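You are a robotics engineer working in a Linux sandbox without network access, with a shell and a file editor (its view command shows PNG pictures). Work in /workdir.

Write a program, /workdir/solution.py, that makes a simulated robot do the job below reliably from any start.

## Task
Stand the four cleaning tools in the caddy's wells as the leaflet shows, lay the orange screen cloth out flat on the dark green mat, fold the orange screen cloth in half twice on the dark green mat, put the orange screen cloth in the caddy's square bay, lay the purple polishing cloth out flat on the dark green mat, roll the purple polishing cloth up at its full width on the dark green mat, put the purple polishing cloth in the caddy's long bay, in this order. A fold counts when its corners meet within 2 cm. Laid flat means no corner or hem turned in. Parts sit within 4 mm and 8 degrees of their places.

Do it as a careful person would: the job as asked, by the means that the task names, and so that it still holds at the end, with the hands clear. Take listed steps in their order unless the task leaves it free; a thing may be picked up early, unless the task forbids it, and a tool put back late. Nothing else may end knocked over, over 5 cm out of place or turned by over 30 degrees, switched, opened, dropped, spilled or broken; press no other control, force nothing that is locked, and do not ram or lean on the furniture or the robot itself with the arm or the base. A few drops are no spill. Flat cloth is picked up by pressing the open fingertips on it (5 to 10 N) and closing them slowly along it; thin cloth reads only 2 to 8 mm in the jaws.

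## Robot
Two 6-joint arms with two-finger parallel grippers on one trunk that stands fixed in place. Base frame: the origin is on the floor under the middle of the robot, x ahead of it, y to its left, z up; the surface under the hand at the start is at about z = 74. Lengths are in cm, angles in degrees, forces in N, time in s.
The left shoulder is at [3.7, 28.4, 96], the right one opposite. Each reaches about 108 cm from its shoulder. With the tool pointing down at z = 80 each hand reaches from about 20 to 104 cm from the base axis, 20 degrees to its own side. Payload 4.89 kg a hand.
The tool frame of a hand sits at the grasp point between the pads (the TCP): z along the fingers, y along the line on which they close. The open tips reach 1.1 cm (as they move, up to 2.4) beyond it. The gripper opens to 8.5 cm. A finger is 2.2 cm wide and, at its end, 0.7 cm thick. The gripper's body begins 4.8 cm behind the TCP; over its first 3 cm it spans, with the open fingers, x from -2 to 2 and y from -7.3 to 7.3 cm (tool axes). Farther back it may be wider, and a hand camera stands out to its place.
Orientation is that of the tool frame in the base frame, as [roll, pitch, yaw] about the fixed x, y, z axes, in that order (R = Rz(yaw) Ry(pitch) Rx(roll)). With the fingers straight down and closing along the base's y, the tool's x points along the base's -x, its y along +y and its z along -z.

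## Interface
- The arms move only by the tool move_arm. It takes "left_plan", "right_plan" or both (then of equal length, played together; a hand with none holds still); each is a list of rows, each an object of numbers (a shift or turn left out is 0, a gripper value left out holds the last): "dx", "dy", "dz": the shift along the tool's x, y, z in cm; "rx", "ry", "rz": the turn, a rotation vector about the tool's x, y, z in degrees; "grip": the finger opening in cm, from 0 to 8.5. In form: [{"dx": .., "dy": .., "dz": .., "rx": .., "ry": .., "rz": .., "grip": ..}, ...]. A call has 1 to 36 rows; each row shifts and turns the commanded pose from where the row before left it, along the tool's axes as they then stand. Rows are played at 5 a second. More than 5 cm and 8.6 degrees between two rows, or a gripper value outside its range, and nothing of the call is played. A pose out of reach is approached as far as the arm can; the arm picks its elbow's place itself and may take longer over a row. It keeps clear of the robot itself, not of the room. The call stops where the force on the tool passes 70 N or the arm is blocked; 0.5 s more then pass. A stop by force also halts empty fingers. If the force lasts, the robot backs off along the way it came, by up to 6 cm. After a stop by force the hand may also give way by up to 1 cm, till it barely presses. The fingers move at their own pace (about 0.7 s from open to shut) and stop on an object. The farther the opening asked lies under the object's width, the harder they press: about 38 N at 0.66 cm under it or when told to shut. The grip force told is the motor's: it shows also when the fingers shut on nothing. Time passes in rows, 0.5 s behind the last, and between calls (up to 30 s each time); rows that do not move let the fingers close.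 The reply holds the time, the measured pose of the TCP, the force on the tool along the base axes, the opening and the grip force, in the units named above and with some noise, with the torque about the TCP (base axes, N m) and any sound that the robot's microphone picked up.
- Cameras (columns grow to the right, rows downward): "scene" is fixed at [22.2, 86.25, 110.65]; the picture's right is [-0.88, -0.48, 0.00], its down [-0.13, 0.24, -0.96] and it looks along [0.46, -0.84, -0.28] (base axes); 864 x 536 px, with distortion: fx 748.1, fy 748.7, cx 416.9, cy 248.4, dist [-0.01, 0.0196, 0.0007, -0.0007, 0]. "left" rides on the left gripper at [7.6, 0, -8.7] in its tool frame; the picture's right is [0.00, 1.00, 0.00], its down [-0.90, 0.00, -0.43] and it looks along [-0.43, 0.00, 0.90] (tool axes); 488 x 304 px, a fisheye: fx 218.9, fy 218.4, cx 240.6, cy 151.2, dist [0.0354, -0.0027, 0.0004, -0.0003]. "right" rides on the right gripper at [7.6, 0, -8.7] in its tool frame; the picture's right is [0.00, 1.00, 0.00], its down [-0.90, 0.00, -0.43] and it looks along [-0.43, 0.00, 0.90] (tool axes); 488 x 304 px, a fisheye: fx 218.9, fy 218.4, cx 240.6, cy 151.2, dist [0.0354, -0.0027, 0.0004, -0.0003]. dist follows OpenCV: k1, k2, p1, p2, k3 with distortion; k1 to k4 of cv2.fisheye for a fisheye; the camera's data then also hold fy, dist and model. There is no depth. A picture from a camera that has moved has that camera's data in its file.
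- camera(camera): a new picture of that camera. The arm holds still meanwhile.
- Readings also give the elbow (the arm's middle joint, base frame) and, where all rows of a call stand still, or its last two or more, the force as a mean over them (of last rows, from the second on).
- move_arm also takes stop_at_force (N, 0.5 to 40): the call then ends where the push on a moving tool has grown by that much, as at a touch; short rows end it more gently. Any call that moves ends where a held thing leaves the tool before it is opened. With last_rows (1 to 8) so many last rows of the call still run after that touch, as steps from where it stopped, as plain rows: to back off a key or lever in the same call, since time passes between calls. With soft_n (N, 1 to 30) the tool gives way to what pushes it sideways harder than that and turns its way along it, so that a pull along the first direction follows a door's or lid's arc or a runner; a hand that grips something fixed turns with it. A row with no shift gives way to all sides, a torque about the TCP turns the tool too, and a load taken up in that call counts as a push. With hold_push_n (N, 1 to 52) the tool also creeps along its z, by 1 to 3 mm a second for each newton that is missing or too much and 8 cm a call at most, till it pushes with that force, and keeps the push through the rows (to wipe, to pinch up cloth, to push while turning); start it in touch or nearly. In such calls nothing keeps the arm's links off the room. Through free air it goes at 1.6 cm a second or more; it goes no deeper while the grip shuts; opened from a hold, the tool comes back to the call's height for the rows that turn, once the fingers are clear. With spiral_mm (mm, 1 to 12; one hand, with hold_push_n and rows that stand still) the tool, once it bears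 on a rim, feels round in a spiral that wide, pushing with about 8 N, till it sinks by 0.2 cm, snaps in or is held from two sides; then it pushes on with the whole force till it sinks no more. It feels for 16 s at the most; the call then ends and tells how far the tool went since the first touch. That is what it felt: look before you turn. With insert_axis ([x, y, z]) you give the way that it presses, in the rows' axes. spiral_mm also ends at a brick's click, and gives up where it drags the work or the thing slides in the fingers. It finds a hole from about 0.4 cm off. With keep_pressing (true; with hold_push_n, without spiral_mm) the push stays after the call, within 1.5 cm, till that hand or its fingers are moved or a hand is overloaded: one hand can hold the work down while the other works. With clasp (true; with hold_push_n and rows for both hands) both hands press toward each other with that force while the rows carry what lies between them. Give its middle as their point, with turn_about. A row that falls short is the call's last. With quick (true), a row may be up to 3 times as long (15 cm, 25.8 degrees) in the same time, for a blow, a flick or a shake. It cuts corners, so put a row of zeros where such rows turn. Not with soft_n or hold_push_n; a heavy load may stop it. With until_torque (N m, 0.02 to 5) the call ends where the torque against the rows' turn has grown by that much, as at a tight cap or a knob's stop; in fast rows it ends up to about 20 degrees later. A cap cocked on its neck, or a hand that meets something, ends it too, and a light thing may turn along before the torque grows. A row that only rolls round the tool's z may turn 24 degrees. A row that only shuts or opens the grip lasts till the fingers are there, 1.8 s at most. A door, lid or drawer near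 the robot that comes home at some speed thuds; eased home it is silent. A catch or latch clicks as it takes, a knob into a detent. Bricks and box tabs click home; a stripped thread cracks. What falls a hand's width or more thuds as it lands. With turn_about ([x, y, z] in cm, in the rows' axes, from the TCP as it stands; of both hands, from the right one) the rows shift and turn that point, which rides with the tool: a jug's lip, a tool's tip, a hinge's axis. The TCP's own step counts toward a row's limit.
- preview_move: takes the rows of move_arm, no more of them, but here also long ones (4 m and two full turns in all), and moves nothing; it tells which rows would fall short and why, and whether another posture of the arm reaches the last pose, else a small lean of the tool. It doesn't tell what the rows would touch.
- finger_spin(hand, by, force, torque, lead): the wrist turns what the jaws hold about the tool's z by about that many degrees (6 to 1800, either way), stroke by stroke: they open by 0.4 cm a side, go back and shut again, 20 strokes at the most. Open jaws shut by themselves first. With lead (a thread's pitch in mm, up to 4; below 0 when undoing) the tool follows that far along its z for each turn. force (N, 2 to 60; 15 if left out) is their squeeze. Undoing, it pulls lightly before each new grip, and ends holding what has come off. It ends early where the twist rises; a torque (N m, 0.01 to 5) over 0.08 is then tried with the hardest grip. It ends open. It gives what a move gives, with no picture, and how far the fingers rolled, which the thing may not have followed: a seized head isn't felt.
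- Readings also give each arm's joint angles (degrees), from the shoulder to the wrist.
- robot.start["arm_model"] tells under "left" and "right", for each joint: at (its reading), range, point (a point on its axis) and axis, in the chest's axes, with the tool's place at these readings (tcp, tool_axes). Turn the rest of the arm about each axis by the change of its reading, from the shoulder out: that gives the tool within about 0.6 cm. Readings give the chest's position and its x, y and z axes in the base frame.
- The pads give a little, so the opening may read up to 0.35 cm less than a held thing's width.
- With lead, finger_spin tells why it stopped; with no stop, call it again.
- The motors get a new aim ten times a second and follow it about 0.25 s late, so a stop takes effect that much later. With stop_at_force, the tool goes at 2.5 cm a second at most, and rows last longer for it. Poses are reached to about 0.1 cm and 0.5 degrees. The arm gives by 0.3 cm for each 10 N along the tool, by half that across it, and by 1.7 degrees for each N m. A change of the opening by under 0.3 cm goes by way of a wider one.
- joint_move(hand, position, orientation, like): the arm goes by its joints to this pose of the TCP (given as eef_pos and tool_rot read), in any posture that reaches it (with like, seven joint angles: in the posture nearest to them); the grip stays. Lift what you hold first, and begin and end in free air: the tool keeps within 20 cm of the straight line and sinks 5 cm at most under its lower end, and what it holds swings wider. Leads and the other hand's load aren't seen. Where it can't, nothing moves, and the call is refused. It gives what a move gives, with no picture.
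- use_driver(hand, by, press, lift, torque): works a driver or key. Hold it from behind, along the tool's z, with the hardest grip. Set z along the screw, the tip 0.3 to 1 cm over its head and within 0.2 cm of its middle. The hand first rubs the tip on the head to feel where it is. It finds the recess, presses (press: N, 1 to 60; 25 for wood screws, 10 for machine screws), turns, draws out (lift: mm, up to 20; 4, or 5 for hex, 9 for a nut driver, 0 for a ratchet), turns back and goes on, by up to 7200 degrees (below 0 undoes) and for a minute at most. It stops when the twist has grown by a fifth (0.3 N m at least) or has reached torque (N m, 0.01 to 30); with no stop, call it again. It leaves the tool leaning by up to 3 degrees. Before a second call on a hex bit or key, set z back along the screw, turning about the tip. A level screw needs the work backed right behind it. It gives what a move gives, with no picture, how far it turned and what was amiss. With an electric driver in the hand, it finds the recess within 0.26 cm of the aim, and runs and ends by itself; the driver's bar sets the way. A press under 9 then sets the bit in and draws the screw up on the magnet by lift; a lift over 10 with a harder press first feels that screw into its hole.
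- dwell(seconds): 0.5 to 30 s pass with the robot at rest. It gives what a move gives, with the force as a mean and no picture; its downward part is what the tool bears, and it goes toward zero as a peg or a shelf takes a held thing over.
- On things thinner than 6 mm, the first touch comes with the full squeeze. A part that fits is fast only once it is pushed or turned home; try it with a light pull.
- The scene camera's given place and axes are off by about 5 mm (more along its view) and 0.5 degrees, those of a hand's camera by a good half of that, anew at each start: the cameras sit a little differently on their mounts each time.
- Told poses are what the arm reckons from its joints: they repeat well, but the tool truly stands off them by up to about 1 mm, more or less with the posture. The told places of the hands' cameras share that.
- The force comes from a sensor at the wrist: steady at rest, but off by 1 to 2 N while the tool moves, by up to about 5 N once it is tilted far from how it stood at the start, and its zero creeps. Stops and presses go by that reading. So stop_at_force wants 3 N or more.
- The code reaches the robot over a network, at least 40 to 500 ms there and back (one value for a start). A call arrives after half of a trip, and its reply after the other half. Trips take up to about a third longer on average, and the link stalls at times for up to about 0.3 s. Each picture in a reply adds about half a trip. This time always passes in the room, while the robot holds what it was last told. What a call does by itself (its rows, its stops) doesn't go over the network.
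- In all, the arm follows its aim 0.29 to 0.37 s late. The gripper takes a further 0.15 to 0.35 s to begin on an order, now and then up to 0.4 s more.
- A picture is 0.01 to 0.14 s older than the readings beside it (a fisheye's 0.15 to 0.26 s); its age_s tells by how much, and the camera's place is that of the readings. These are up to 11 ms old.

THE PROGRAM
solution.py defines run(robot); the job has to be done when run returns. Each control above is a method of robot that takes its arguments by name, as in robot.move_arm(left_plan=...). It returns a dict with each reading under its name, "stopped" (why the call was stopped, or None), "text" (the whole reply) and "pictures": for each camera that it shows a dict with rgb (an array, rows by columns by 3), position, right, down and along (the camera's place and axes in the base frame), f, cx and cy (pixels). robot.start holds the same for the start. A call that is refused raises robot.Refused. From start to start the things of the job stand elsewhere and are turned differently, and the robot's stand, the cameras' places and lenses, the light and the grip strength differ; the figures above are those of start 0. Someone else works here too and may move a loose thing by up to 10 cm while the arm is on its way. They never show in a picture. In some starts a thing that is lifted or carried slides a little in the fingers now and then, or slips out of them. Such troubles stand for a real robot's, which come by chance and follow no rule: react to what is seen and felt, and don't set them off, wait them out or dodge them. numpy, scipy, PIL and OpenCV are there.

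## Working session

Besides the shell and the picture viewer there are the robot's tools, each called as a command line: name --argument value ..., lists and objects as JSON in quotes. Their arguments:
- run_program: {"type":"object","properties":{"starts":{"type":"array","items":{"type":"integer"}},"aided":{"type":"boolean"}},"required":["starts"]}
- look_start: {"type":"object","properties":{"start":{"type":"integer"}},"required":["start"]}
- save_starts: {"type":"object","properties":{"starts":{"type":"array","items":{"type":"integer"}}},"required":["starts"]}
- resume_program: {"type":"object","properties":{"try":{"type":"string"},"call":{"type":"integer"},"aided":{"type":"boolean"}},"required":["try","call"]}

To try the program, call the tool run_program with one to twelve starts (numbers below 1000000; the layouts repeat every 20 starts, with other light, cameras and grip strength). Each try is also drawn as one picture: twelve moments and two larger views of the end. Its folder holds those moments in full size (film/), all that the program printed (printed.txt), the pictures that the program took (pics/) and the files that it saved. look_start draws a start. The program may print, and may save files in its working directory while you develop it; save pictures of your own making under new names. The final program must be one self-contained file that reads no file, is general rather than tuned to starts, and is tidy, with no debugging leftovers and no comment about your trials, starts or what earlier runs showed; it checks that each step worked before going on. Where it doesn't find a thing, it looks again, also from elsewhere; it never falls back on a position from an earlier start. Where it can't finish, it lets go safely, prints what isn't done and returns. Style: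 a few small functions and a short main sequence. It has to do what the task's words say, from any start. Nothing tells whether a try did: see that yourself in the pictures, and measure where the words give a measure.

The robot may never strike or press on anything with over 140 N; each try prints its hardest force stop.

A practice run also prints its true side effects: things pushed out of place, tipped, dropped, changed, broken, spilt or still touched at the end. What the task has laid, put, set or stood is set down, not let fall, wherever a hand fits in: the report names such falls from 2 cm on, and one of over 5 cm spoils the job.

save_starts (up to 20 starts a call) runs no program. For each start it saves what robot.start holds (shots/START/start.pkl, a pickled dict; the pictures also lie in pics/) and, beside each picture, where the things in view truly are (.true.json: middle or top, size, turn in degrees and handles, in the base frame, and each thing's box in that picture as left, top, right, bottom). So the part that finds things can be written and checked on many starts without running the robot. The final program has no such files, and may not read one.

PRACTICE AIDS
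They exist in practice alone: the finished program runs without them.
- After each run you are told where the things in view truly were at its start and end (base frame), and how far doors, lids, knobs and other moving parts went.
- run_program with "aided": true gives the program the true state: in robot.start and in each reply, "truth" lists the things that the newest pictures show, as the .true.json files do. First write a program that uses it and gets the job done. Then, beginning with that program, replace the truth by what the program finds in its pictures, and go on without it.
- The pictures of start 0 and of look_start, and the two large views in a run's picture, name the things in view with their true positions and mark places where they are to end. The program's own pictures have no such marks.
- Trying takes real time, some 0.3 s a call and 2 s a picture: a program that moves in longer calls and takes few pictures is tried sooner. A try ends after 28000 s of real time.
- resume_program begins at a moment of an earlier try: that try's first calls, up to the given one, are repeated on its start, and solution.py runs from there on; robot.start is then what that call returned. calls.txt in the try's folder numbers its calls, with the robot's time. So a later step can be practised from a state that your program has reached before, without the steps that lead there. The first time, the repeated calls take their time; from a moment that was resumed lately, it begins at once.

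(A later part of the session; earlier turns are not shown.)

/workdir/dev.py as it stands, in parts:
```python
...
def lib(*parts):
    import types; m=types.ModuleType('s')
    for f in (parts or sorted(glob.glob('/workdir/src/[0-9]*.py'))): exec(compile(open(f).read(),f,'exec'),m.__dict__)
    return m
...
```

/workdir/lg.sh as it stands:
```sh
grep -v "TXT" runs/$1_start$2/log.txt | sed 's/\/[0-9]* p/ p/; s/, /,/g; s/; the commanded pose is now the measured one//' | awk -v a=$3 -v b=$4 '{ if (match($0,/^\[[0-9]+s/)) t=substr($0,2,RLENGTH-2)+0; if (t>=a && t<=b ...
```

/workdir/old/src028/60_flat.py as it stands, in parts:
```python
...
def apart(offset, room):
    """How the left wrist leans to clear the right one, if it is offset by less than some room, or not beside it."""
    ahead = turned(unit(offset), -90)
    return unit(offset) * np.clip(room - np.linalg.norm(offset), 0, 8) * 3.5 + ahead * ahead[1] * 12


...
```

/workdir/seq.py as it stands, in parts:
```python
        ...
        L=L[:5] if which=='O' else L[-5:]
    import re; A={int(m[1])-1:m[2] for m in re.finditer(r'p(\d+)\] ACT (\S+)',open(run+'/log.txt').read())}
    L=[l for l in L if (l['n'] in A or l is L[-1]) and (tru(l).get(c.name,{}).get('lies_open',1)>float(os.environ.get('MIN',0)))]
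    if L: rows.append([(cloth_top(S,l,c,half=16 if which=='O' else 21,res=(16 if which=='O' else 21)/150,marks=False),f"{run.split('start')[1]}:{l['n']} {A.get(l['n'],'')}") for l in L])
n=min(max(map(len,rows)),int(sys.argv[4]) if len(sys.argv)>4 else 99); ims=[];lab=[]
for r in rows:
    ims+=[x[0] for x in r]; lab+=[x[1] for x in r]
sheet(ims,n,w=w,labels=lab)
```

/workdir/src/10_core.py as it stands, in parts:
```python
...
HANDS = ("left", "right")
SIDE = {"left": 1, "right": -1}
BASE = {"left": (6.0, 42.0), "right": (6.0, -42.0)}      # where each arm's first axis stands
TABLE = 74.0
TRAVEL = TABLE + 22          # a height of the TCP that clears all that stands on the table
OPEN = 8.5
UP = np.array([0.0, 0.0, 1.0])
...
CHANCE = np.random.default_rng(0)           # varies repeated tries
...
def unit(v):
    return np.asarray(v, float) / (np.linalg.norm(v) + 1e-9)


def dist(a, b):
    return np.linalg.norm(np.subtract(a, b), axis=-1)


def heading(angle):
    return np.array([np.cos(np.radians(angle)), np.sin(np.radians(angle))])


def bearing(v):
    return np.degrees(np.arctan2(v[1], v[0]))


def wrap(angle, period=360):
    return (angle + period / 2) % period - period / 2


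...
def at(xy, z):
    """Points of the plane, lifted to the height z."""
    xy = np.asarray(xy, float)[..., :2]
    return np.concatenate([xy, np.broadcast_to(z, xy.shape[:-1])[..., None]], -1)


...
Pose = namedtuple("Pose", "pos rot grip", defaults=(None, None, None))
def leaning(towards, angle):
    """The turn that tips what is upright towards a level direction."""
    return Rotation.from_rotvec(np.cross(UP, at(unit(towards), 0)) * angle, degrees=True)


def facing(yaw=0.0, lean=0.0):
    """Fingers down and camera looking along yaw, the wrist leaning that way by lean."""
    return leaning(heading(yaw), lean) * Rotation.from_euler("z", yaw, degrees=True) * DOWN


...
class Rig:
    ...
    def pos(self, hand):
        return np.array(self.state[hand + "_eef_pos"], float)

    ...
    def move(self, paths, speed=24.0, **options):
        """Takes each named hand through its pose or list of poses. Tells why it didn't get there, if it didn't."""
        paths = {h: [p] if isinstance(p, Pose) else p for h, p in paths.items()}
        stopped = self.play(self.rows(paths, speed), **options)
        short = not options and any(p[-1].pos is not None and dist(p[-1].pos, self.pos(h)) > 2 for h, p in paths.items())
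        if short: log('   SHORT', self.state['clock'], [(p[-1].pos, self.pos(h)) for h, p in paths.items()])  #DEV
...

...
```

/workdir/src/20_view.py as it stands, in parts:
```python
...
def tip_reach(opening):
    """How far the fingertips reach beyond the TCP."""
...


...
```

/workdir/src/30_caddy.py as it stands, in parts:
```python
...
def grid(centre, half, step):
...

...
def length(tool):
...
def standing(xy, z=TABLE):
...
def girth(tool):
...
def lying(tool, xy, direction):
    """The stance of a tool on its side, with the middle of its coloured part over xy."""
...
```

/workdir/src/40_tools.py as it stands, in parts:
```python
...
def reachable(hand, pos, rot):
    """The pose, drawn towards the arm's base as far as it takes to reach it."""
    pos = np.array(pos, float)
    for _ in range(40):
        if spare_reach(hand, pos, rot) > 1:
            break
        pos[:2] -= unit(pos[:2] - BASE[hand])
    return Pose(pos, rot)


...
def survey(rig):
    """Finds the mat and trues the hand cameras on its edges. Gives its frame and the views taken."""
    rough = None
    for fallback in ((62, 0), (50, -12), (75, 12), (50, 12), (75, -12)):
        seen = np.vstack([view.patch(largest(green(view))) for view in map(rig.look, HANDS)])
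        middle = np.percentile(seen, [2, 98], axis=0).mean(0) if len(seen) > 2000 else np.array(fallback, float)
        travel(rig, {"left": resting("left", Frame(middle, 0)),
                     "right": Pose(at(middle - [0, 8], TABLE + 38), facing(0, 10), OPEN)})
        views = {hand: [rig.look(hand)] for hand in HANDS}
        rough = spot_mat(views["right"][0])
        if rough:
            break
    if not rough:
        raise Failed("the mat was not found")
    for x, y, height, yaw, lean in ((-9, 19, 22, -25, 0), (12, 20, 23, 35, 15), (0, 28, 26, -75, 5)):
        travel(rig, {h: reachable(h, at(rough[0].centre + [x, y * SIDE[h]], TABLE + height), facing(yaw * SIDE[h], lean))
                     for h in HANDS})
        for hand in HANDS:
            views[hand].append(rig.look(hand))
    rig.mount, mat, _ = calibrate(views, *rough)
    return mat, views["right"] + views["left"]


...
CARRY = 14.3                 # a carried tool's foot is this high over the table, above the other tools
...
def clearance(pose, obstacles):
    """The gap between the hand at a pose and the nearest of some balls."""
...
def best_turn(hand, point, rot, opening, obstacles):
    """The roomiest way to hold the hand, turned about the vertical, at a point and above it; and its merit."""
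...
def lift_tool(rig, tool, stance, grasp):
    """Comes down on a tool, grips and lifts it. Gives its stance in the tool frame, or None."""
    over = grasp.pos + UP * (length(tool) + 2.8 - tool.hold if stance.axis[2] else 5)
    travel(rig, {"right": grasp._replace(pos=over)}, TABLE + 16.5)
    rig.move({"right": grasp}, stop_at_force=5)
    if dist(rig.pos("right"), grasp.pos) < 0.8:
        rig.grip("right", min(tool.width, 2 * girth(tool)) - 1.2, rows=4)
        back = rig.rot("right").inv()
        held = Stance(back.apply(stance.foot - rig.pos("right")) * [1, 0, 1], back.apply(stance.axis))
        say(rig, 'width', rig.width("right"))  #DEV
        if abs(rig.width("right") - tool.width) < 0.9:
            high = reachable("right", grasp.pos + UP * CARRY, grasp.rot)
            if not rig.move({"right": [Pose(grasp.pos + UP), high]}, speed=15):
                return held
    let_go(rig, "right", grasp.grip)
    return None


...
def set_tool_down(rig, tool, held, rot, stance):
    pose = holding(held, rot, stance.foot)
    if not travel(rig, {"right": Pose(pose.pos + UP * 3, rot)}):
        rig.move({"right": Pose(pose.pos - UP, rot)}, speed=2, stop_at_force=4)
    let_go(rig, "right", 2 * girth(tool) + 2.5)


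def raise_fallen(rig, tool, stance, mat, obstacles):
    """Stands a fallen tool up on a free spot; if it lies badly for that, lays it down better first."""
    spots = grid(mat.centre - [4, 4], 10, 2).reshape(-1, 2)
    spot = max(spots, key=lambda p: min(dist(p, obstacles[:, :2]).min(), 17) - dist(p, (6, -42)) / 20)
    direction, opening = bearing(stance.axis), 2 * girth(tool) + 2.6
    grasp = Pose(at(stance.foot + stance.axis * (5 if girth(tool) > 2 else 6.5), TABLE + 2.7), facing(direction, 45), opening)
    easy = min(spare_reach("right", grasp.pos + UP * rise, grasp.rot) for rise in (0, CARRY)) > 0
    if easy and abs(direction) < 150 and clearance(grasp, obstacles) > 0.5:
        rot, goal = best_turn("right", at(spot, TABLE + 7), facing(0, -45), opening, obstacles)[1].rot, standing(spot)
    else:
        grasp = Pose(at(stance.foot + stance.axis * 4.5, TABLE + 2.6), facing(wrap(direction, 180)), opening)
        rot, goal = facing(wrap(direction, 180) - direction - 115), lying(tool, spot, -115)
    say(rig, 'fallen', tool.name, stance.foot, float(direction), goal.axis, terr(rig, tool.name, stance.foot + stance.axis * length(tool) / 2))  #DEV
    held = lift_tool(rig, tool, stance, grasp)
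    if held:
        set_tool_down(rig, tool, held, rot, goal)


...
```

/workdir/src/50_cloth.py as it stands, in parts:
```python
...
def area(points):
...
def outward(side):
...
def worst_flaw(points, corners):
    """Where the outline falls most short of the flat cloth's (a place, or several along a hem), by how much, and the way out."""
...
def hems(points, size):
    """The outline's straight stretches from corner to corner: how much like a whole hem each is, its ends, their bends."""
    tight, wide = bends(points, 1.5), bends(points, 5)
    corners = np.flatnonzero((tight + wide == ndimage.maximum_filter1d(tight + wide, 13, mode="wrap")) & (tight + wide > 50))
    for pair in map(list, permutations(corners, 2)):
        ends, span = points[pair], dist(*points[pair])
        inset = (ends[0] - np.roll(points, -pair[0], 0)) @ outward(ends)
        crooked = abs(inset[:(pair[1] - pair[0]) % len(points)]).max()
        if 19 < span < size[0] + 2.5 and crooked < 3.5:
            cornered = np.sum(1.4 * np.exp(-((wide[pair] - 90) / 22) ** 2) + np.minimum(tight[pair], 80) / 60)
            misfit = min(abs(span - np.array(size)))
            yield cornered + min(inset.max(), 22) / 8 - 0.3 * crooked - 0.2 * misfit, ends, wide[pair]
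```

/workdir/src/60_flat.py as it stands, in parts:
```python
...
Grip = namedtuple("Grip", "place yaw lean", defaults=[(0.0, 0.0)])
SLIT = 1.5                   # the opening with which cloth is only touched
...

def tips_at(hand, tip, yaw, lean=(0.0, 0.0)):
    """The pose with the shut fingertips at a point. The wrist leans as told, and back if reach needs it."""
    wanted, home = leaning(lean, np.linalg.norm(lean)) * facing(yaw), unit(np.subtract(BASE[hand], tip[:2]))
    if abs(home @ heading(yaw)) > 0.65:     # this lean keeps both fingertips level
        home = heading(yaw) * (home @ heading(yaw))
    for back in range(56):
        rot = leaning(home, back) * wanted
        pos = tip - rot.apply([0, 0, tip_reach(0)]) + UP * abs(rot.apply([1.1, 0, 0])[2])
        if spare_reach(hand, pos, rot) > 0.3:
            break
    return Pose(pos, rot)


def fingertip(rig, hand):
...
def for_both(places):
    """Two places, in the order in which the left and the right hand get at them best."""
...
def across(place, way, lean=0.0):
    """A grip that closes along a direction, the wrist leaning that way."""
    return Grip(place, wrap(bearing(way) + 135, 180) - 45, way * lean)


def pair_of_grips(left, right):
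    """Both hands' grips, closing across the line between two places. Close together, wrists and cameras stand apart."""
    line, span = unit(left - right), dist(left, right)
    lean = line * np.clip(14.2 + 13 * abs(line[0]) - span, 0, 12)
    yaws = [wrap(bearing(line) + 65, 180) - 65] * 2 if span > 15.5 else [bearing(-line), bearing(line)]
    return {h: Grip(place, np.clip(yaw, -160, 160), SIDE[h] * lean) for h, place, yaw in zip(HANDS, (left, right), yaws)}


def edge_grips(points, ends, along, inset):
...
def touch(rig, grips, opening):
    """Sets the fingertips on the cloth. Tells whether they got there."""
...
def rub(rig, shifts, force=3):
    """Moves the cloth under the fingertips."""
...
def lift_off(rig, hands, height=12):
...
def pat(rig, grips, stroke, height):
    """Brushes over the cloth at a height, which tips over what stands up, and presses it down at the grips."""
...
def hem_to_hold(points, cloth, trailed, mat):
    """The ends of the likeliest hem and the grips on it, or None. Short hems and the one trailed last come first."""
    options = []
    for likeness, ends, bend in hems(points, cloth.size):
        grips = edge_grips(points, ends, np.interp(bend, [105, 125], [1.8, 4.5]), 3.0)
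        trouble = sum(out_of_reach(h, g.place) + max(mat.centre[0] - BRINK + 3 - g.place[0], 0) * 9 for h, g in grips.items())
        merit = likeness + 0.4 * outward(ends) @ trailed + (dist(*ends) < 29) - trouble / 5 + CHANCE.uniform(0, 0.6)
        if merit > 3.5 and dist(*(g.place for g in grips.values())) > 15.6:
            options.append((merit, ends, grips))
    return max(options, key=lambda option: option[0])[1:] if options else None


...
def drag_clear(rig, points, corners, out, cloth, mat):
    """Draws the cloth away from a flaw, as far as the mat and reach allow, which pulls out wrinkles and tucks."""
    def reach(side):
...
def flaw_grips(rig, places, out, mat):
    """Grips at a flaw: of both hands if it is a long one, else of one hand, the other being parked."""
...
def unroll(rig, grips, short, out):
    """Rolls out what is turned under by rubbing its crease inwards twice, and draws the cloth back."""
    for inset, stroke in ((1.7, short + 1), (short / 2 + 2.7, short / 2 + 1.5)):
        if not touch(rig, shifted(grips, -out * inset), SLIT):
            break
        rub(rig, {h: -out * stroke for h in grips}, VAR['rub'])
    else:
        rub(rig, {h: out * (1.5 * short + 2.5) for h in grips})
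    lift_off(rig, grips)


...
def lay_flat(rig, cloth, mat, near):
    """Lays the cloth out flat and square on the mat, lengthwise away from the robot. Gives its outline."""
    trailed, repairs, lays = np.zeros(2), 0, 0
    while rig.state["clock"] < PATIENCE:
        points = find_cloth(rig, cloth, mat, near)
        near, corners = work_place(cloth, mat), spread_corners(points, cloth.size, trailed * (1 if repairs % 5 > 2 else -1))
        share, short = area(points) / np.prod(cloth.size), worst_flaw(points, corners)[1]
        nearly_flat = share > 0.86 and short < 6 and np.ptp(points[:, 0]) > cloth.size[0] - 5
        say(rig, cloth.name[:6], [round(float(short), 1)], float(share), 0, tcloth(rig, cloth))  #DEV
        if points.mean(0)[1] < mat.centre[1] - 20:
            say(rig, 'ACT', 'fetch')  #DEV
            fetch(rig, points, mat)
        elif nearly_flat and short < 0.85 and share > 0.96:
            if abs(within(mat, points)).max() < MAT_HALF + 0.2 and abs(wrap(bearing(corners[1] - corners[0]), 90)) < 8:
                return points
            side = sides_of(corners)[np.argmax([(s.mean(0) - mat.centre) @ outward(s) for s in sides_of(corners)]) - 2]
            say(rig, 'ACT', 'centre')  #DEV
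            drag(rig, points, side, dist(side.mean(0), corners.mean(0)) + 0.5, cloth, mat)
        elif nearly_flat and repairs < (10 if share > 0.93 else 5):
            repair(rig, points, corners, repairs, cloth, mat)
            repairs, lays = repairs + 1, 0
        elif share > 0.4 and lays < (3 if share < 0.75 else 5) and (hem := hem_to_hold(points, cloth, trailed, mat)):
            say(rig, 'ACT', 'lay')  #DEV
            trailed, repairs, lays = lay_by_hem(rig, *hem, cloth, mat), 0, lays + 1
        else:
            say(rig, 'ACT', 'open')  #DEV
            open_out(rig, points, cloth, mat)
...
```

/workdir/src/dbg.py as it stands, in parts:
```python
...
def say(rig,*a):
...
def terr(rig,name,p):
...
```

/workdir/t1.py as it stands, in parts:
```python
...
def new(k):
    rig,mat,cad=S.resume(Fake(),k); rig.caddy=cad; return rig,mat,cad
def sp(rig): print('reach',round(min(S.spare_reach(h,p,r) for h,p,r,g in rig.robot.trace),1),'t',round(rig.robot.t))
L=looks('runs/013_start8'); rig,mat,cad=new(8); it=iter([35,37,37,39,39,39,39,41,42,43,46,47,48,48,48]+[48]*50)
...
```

View /workdir/v/a.png

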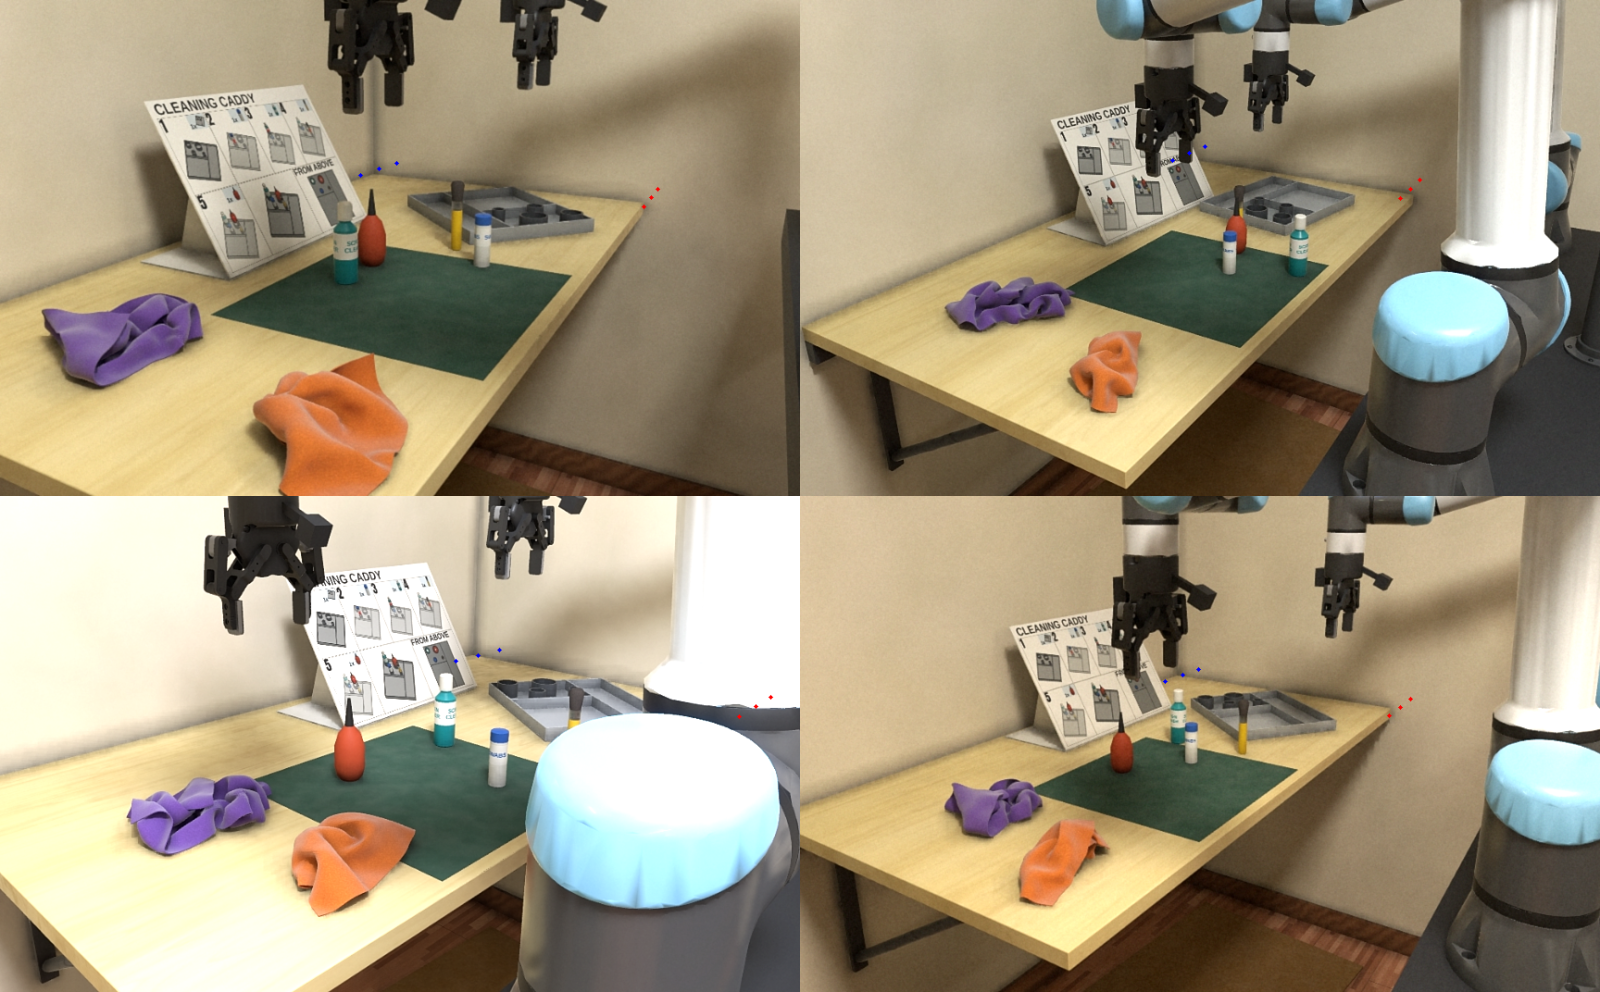

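```bash
cd /workdir; cp -r src old/src035
python3 - <<'E'
import re
def sub(f,a,b,n=1):
    s=open(f).read(); assert a in s,(f,a); open(f,'w').write(s.replace(a,b) if n==0 else s.replace(a,b,n))
def fn(f,name,new):
    s=open(f).read(); m=re.search(r'^def '+name+r'\(.*?(?=\n\n\n|\Z)',s,re.S|re.M); assert m,name
    open(f,'w').write(s[:m.start()]+new.strip('\n')+s[m.end():] if new else s[:m.start()]+s[m.end()+3:])
open('ed.py','w').write('''import re
def sub(f,a,b,n=1):
    f='/workdir/src/'+f+'.py'; s=open(f).read(); assert a in s,(f,a); open(f,'w').write(s.replace(a,b) if n==0 else s.replace(a,b,n))
def fn(f,name,new):
    f='/workdir/src/'+f+'.py'; s=open(f).read(); m=re.search(r'^def '+name+r'\\(.*?(?=\\n\\n\\n|\\n*\\Z)',s,re.S|re.M); assert m,name
    open(f,'w').write(s[:m.start()]+new.strip('\\n')+s[m.end():] if new else s[:m.start()]+s[m.end()+3:])
''')
E
python3 - <<'E'
from ed import *
fn('40_tools','spare_reach','''
def arm_margins(hand, pos, rot):
    """How much farther the arm could stretch at this pose, and how far it keeps off the wall."""
    axes = rot.as_matrix()
    wrist = pos - 24.2 * axes[:, 2] - at(BASE[hand], 96)
    azimuth = bearing(wrist) + SIDE[hand] * np.degrees(np.arcsin(12.3 / max(np.hypot(*wrist[:2]), 13)))
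    sideways = at(heading(azimuth + 90), 0)
    link = unit(np.cross(axes[:, 2], sideways))
    forearm = wrist - sideways * (wrist @ sideways) - 10 * link
    stretch = -10.0 if link @ axes[:, 0] > 0.97 else 81.0 - np.linalg.norm(forearm)      # the last joint has an end
    return stretch, min(forearm[1] + BASE[hand][1], wrist[1] + BASE[hand][1], pos[1]) - 6.3 - ROOM["wall"]


def spare_reach(hand, pos, rot):
    return min(arm_margins(hand, pos, rot))


def retreat(hand, pos, rot):
    """The level direction in which a pose gets easier to reach."""
    return (unit(BASE[hand] - pos[:2]), heading(90))[np.argmin(arm_margins(hand, pos, rot))]
''')
sub('40_tools','''drawn towards the arm's base as far''','''drawn back as far''')
sub('40_tools','pos[:2] -= unit(pos[:2] - BASE[hand])','pos[:2] += retreat(hand, pos, rot)')
sub('40_tools','''    return mat, views["right"]''','''    ROOM["wall"] = mat.centre[1] - TO_WALL
    return mat, views["right"]''')
sub('10_core','OPEN = 8.5','TO_WALL = 76.0               # from the mat\'s middle to the wall on the right\nROOM = {"wall": -np.inf}     # that wall\'s y, once the mat is found\nOPEN = 8.5')
fn('60_flat','tips_at','''
def tips_at(hand, tip, yaw, lean=(0.0, 0.0)):
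    """The pose with the shut fingertips at a point. The wrist leans as told, and back if reach needs it."""
    rot = leaning(lean, np.linalg.norm(lean)) * facing(yaw)
    for back in range(57):
        pose = Pose(tip - rot.apply([0, 0, tip_reach(0)]) + UP * abs(rot.apply([1.1, 0, 0])[2]), rot)
        if spare_reach(hand, pose.pos, rot) > 0.3:
            break
        way = retreat(hand, pose.pos, rot)
        level = way @ heading(yaw)          # leaning along the yaw keeps both fingertips level
        rot = leaning(heading(yaw) * level if abs(level) > (0.3 if back < 30 else 0.65) else way, 1) * rot
    return pose
''')
sub('60_flat','wrap(bearing(way) + 135, 180) - 45','wrap(bearing(way) + 105, 180) - 15')
fn('60_flat','pair_of_grips','''
def pair_of_grips(left, right):
    """Both hands' grips, closing across the line between two places, cameras outward. Close wrists lean apart."""
    line = unit(left - right)
    lean = line * np.clip(14.2 + 13 * abs(line[0]) - dist(left, right), 0, 12)
    yaws = np.clip([wrap(bearing(line) - 90) - 90 * SIDE[h] for h in HANDS], -150, 150)
    return {h: Grip(place, yaw, SIDE[h] * lean) for h, place, yaw in zip(HANDS, (left, right), yaws)}
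''')
sub('60_flat','grips.values())) > 15.6','grips.values())) > 13')
sub('50_cloth','if 19 < span','if 17.5 < span')
E
cat > t6.py <<'E'
from dev import *
S=lib()
# forbidden yaw zones
for h in S.HANDS:
  for p in ((36,15),(36,-15),(45,0),(60,20),(60,-20),(90,15),(90,-15),(55,-45),(85,-60),(50,45)):
    print(h,p,[y for y in range(-180,181,5) if S.spare_reach(h,S.at(p,78),S.facing(y))==-10])
E
python3 t6.py; cat t1.py fake.py
```

```text
left (36, 15) [145, 150, 155, 160, 165]
left (36, -15) [115, 120, 125, 130, 135, 140]
left (45, 0) [135, 140, 145, 150, 155]
left (60, 20) [-180, 160, 165, 170, 175, 180]
left (60, -20) [130, 135, 140, 145, 150]
left (90, 15) [-180, 160, 165, 170, 175, 180]
left (90, -15) [140, 145, 150, 155, 160, 165]
left (55, -45) [115, 120, 125, 130, 135, 140]
left (85, -60) [120, 125, 130, 135, 140, 145]
left (50, 45) [-170, -165, -160, -155, -150]
right (36, 15) [-140, -135, -130, -125, -120, -115]
right (36, -15) [-165, -160, -155, -150, -145]
right (45, 0) [-155, -150, -145, -140, -135]
right (60, 20) [-150, -145, -140, -135, -130]
right (60, -20) [-180, -175, -170, -165, -160, 180]
right (90, 15) [-165, -160, -155, -150, -145, -140]
right (90, -15) [-180, -175, -170, -165, -160, 180]
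right (55, -45) [150, 155, 160, 165, 170, 175]
right (85, -60) [145, 150, 155, 160, 165, 170]
right (50, 45) [-135, -130, -125, -120, -115]
from dev import *
from fake import Fake
import itertools
S=lib('solution.py'); S.log=lambda *a:print(*a[2:4],end=' | ') if a[1] in('ACT','tail') or 'SHORT' in a[0] else 0
S.snap=S.peek=lambda *a:0; S.FOLD_SLACK[0]=99
def new(k):
    rig,mat,cad=S.resume(Fake(),k); rig.caddy=cad; return rig,mat,cad
def sp(rig): print('reach',round(min(S.spare_reach(h,p,r) for h,p,r,g in rig.robot.trace),1),'t',round(rig.robot.t))
L=looks('runs/013_start8'); rig,mat,cad=new(8); it=iter([35,37,37,39,39,39,39,41,42,43,46,47,48,48,48]+[48]*50)
S.Rig.look=lambda self,h: None if h=='scene' else view(S,L[next(it)])
P=S.lay_flat(rig,S.ORANGE,mat,mat.centre+[-7,30]); sp(rig)
L=looks('runs/030_start10'); it=iter([40]*9); rig,mat,cad=new(8); Q=S.spot_cloth(rig.look('left'),S.ORANGE,S.Frame(np.array([55,0]),0))[0]
for k in range(3): S.repair(rig,Q,S.spread_corners(Q,S.ORANGE.size),k,S.ORANGE,mat)
S.unroll(rig,S.flaw_grips(rig,Q[:1],S.heading(45),mat),2,S.heading(45)); sp(rig)
L=looks('runs/030_start11')
for r in (0,1):
    S.VAR['ridge']=r; it=iter([43,56,65,65,65]); rig,mat,cad=new(11); P=S.fold_twice(rig,S.spot_cloth(rig.look('left'),S.ORANGE,mat)[0],mat); sp(rig)
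S.stow_packet(rig,P,cad,mat); S.stow_roll(rig,P,cad,mat); S.fetch(rig,P-P.mean(0)+S.placed(cad,S.SQUARE_BAY.middle),mat); S.clear_hands(rig,mat); sp(rig)
L=looks('runs/013_start0'); it=iter([52]*60); rig,mat,cad=new(0)
S.roll_up(rig,S.find_cloth(rig,S.PURPLE,mat,mat.centre),mat); sp(rig)
"""kinematic stand-in for the robot: checks that rows are legal and code runs"""
import numpy as np
from scipy.spatial.transform import Rotation as R
class Fake:
    class Refused(Exception): pass
    def __init__(s):
        s.p={'left':np.array([60,19,103.]),'right':np.array([53,-17,103.])}; s.r={h:R.from_euler('y',180,degrees=True) for h in s.p}; s.g={h:8.5 for h in s.p}; s.t=0; s.start=s.st(); s.trace=[]
    def st(s):
        d=dict(clock=s.t,stopped=None,text='clock')
        for h in s.p: d.update({h+'_eef_pos':s.p[h].tolist(),h+'_tool_rot':s.r[h].as_euler('xyz',degrees=True).tolist(),h+'_grip_width':max(s.g[h],.24),h+'_grip_force':0,h+'_contact_force':[0,0,0]})
        return d
    def dwell(s,seconds): s.t+=seconds; return s.st()
    def move_arm(s,left_plan=None,right_plan=None,**o):
        if left_plan and right_plan: assert len(left_plan)==len(right_plan)
        for h,P in (('left',left_plan),('right',right_plan)):
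            for r in P or []:
                d=np.array([r.get(k,0) for k in('dx','dy','dz')]); w=np.array([r.get(k,0) for k in('rx','ry','rz')],float)
                q=3 if o.get('quick') else 1
                assert np.linalg.norm(d)<=5*q and np.linalg.norm(w)<=8.6*q and 0<=r.get('grip',0)<=8.5,(r,)
                assert all(type(x) in (int,float) for x in r.values()),r
                s.p[h]=s.p[h]+s.r[h].apply(d); s.r[h]=s.r[h]*R.from_rotvec(w,degrees=True); s.g[h]=r.get('grip',s.g[h]); s.trace.append((h,s.p[h],s.r[h],s.g[h]))
        s.t+=len(left_plan or right_plan)/5+.7
        return s.st()
```

```bash
cd /workdir; python3 - <<'E'
from ed import *
sub('60_flat','for h in HANDS], -150, 150)','for h in HANDS], -160, 160)')
fn('60_flat','repair','''
def smooth_out(rig, place, short, out):
    """Opens what is turned over: one hand holds the cloth down while the other rubs outwards."""
    start = place - out * max(short - 0.8, 0.6)
    grips = pair_of_grips(*for_both([start, start - out * 18]))
    hand = min(HANDS, key=lambda h: dist(grips[h].place, start))
    if touch(rig, {**grips, hand: across(start, out)}, SLIT):
        rub(rig, {h: out * (2 * short + 1) * (h == hand) for h in HANDS})
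    lift_off(rig, HANDS)


def repair(rig, points, corners, step, cloth, mat):
    """Works on the worst flaw of a nearly flat cloth; successive steps try different means."""
    places, short, out = worst_flaw(points, corners)
    short = min(short, 4)
    if step == 0 and area(points) < 0.985 * np.prod(cloth.size):
        say(rig, 'ACT', 'drag')  #DEV
        drag_clear(rig, points, corners, out, cloth, mat)
    elif step in (2, 5):
        say(rig, 'ACT', 'smooth' + '2' * (len(places) > 1))  #DEV
        for place in places[::2]:
            smooth_out(rig, place, short, out)
    elif step in (3, 6):
        say(rig, 'ACT', 'unroll' + '2' * (len(places) > 1))  #DEV
        unroll(rig, flaw_grips(rig, places, out, mat), short, out)
    else:
        say(rig, 'ACT', 'pat' + '2' * (len(places) > 1))  #DEV
        pat(rig, flaw_grips(rig, places + out * (short - 1.2), out, mat), out * (2 * short + 2), 0.45)
''')
sub('60_flat',"repairs < (10 if share > 0.93 else 5)","repairs < (8 if share > 0.93 else 4)")
sub('60_flat',"trailed * (1 if repairs % 5 > 2 else -1)","trailed * (1 if repairs > 3 else -1)")
sub('60_flat',"VAR['rub']","5")
# fallen tools
sub('40_tools','''    if dist(rig.pos("right"), grasp.pos) < 0.8:
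''','''    miss = dist(rig.pos("right"), grasp.pos)
    if miss < (0.8 if stance.axis[2] else 4.5):
        if miss > 0.4:                      # the fingertips met something, such as the caddy under a fallen tool
            rig.move({"right": Pose(rig.pos("right") + UP * 0.6)})
''')
sub('40_tools','tool.hold if stance.axis[2] else 5)','tool.hold if stance.axis[2] else 7)')
sub('40_tools','Pose(pose.pos - UP, rot)}, speed=2','Pose(pose.pos - UP * 3, rot)}, speed=2')
fn('40_tools','raise_fallen','''
def raise_fallen(rig, tool, stance, mat, caddy, obstacles):
    """Stands a fallen tool up on a free spot; if it lies badly for that, lays it down better first."""
    spots = grid(mat.centre - [4, 4], 10, 2).reshape(-1, 2)
    spot = max(spots, key=lambda p: min(dist(p, obstacles[:, :2]).min(), 17) - dist(p, BASE["right"]) / 20)
    direction, opening = bearing(stance.axis), 2 * girth(tool) + 2.6
    grasp = Pose(at(stance.foot + stance.axis * (5 if girth(tool) > 2 else 6.5), TABLE + 2.7), facing(direction, 45), opening)
    easy = min(spare_reach("right", grasp.pos + UP * rise, grasp.rot) for rise in (0, CARRY)) > 0
    obstacles = np.vstack([obstacles, caddy_balls(caddy)])
    if easy and abs(direction) < 150 and clearance(grasp, obstacles) > 0.5:
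        rot, goal = best_turn("right", at(spot, TABLE + 7), facing(0, -45), opening, obstacles)[1].rot, standing(spot)
    else:
        tries = [Pose(at(stance.foot + stance.axis * along, TABLE + 2.6), facing(wrap(direction, 180)), opening + more)
                 for along, more in CHANCE.uniform((1.5, -1), (6.5, 1.3), (6, 2))]
        grasp = max(tries, key=lambda pose: clearance(pose, obstacles))
        rot, goal = facing(wrap(direction, 180) - direction - 115), lying(tool, spot, -115)
    say(rig, 'fallen', tool.name, stance.foot, float(direction), goal.axis, terr(rig, tool.name, stance.foot + stance.axis * length(tool) / 2))  #DEV
    held = lift_tool(rig, tool, stance, grasp)
    if held:
        set_tool_down(rig, tool, held, rot, goal)
''')
sub('40_tools','raise_fallen(rig, tool, stance, mat, obstacles)','raise_fallen(rig, tool, stance, mat, caddy, obstacles)')
E
sed -n 40,216p src/30_caddy.py
```

```text
                if value > top:
                    best, top = best + step, value
            if top == before:
                break
        steps /= 2
    return best, top


def grid(centre, half, step):
    marks = np.arange(-half, half + step / 2, step)
    return np.asarray(centre)[:2] + np.stack(np.meshgrid(marks, marks, indexing="ij"), -1)


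def rim_marks():
    points, normals = outline(CADDY_SIZE, 0.7)
    inner = [np.linspace(a, b, int(dist(a, b) / 0.4)) for a, b in DIVIDERS]
    across = [np.tile(turned(unit(line[-1] - line[0]), 90), (len(line), 1)) for line in inner]
    return np.vstack([points, *inner]), np.vstack([normals, *across])


def fit_rims(view, caddy):
    """The caddy's frame fitted to the bright lines of its rims, and the share of them that was found."""
    points, normals = rim_marks()
    for reach in (12, 8, 6):
        lines = view.across(at(placed(caddy, points), RIM), turned(normals, caddy.yaw), reach)
        ridge = -ndimage.gaussian_filter1d(sample(view.rgb[..., 2], lines), 4.5, 1, order=2)[:, 12:-12]
        seen = sample(view.free, lines).min(1) > 0.9
        good = seen & (ridge.max(1) > 0.1)
        if good.sum() < 40:
            return caddy, 0.0
        found = view.on_plane(lines[np.arange(len(lines)), ridge.argmax(1) + 12][good], RIM)
        fit = least_squares(lambda p: np.sum((within(Frame(p[:2], p[2]), found) - points[good]) * normals[good], 1),
                            [*caddy.centre, caddy.yaw], loss="cauchy", f_scale=reach ** 2 / 500)
        caddy = Frame(fit.x[:2], wrap(fit.x[2]))
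    return caddy, np.sum(abs(fit.fun) < 0.13) / seen.sum()


def spot_caddy(view, near):
    """The caddy's frame, if the view shows it within some 20 cm of a place."""
    places = grid(near, 45, 0.5)
    greyness = view.colour(0, 180, 0, 0.2, 0.12, 0.8) * 1.0 - wooden(view)
    greyness = sample(greyness, view.pixels(at(places, RIM - 0.5)))
    guesses = []
    for yaw in range(0, 180, 3):
        beyond = (abs(turned(grid((0, 0), 23, 0.5), -yaw)) - CADDY_SIZE / 2).max(-1)
        pattern = np.select([beyond < 0.2, beyond < 2.5], [1.0, -1.5]).astype(np.float32)
        _, score, _, (column, row) = cv2.minMaxLoc(cv2.matchTemplate(greyness, pattern, cv2.TM_CCORR))
        guesses.append((score, Frame(places[row + 46, column + 46], yaw)))
    guess = max(guesses, key=lambda g: g[0])[1]
    caddy, share = max((fit_rims(view, Frame(guess.centre, guess.yaw + turn)) for turn in (0, 180)), key=lambda f: f[1])
    return caddy if share > 0.6 else None


def rings(profile, stance):
    side = unit(np.cross(stance.axis, [0.36, 0.48, 0.8]))
    ring = heading(np.arange(0, 360, 15)).T @ [side, np.cross(stance.axis, side)]
    return np.vstack([stance.foot + height * stance.axis + radius * ring for height, radius in profile])


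def length(tool):
    return tool.parts[-1][1][-1][0]


class Likeness:
    """Tells how well a tool in a given stance explains the colours round one place in some views."""

    def __init__(self, tool, views, place):
        self.tool, self.crops = tool, []
        for view in views:
            middle, half = view.pixels(place), int(11 * view.focal[0] / max(dist(place, view.eye), 16))
            zoom = 70 / half
            pixels = middle + grid((0, 0), 70, 1)[..., ::-1] / zoom
            kinds = {"own": view.colour(*tool.colour), "white": view.colour(0, 180, 0, 0.25, 0.5),
                     "dark": view.colour(0, 180, 0, 0.35, 0, 0.4) & ~green(view),
                     "metal": view.free & ~green(view) & ~wooden(view), "free": view.free}
            self.crops.append((view, middle, zoom, {kind: sample(mask, pixels) for kind, mask in kinds.items()}))

    def __call__(self, stance):
        shared, either, plain, plain_area = 0.0, 1.0, 0.0, 1.0
        for view, middle, zoom, masks in self.crops:
            eye_height = (view.eye - stance.foot) @ stance.axis
            own = np.zeros(masks["own"].shape, np.uint8)
            for kind, profile in sorted(self.tool.parts, key=lambda part: -abs(part[1][0][0] - eye_height)):
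                corners = (view.pixels(rings(profile, stance)) - middle) * zoom + 70
                hull = cv2.convexHull((corners * 16).astype(np.int32))
                cv2.fillConvexPoly(own, hull, int(kind == "own"), shift=4)
                if kind != "own":
                    part = cv2.fillConvexPoly(np.zeros_like(own), hull, 1, shift=4) > 0
                    plain, plain_area = plain + masks[kind][part].sum(), plain_area + masks["free"][part].sum()
            both = masks["own"][own > 0].sum()
            shared, either = shared + both, either + masks["free"][own > 0].sum() + masks["own"].sum() - both
        return 0.9 * shared / either + 0.1 * plain / plain_area


def standing(xy, z=TABLE):
    return Stance(at(xy, z), UP)


def girth(tool):
    return max(radius for _, radius in tool.parts[0][1])


def lying(tool, xy, direction):
    """The stance of a tool on its side, with the middle of its coloured part over xy."""
    axis = at(heading(direction), 0)
    return Stance(at(xy, TABLE + girth(tool)) - axis * colour_height(tool), axis)


def colour_height(tool):
    return np.mean([[p[0][0], p[-1][0]] for kind, p in tool.parts if kind == "own"][-1])


def blobs(view, tool):
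    """The middles of the largest patches of a tool's colour."""
    _, _, stats, middles = cv2.connectedComponentsWithStats(view.colour(*tool.colour).astype(np.uint8))
    return [middles[k] for k in np.argsort(-stats[:, 4])[1:4] if stats[k, 4] >= 12]


def spot_standing(tool, views):
    """The likeliest stance of a tool upright on the table, and how well it fits."""
    guesses = [view.on_plane(blob, TABLE + colour_height(tool)) for view in views for blob in blobs(view, tool)]
    tests = [(Likeness(tool, views, at(xy, TABLE + 6)), xy) for xy in guesses]
    if not tests:
        return None, 0.0
    likeness, xy = max(tests, key=lambda test: test[0](standing(test[1])))
    xy, score = climb(lambda p: likeness(standing(p)), xy, [0.5, 0.5], 5)
    return standing(xy), score


def spot_lying(tool, views):
    """The likeliest stance of a tool on its side, and how well it fits."""
    fits = [(None, 0.0)]
    for xy in [view.on_plane(blob, TABLE + girth(tool)) for view in views for blob in blobs(view, tool)]:
        likeness = Likeness(tool, views, at(xy, TABLE + 1))
        direction = max(range(0, 360, 20), key=lambda d: likeness(lying(tool, xy, d)))
        if likeness(lying(tool, xy, direction)) > 0.2:
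            for way in (direction, direction + 180):
                best, score = climb(lambda p: likeness(lying(tool, p[:2], p[2])), [*xy, way], [0.4, 0.4, 8], 4)
                fits.append((lying(tool, best[:2], best[2]), score))
    return max(fits, key=lambda fit: fit[1])


def spot_tool(tool, views):
    """A tool's stance, upright or fallen, or None."""
    stance, score = spot_standing(tool, views)
    if score < 0.7:
        stance, score = max((stance, score + 0.05), spot_lying(tool, views), key=lambda fit: fit[1])
    return stance if score > 0.4 else None


def above(tool, height):
    """The tool without what lies under a height."""
    kind, profile = tool.parts[0]
    cut = [(height, np.interp(height, *zip(*profile)))] + [ring for ring in profile if ring[0] > height]
    return tool._replace(parts=[(kind, cut), *tool.parts[1:]])


def crispness(tool, views, stance):
    """How sharply the colours change across the outline of the tool's two upper parts."""
    total = 0.0
    for view in views:
        for _, profile in tool.parts[-2:]:
            hull = cv2.convexHull(view.pixels(rings(profile, stance)).astype(np.float32))[:, 0]
            sides = np.roll(hull, -1, 0) - hull
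            lengths = np.linalg.norm(sides, axis=1) + 1e-6
            points = hull + np.linspace(0.1, 0.9, 5)[:, None, None] * sides
            out = turned(sides, 90) / lengths[:, None]
            change = dist(sample(view.rgb, points + out), sample(view.rgb, points - out))
            total += np.sum(np.sqrt(change + 10) * sample(view.free, points) * lengths) / lengths.sum()
    return total


def sharpened(tool, views, stance):
    xy, _ = climb(lambda p: crispness(tool, views, standing(p, stance.foot[2])), stance.foot[:2], [0.06, 0.06], 3)
    return standing(xy, stance.foot[2])
```

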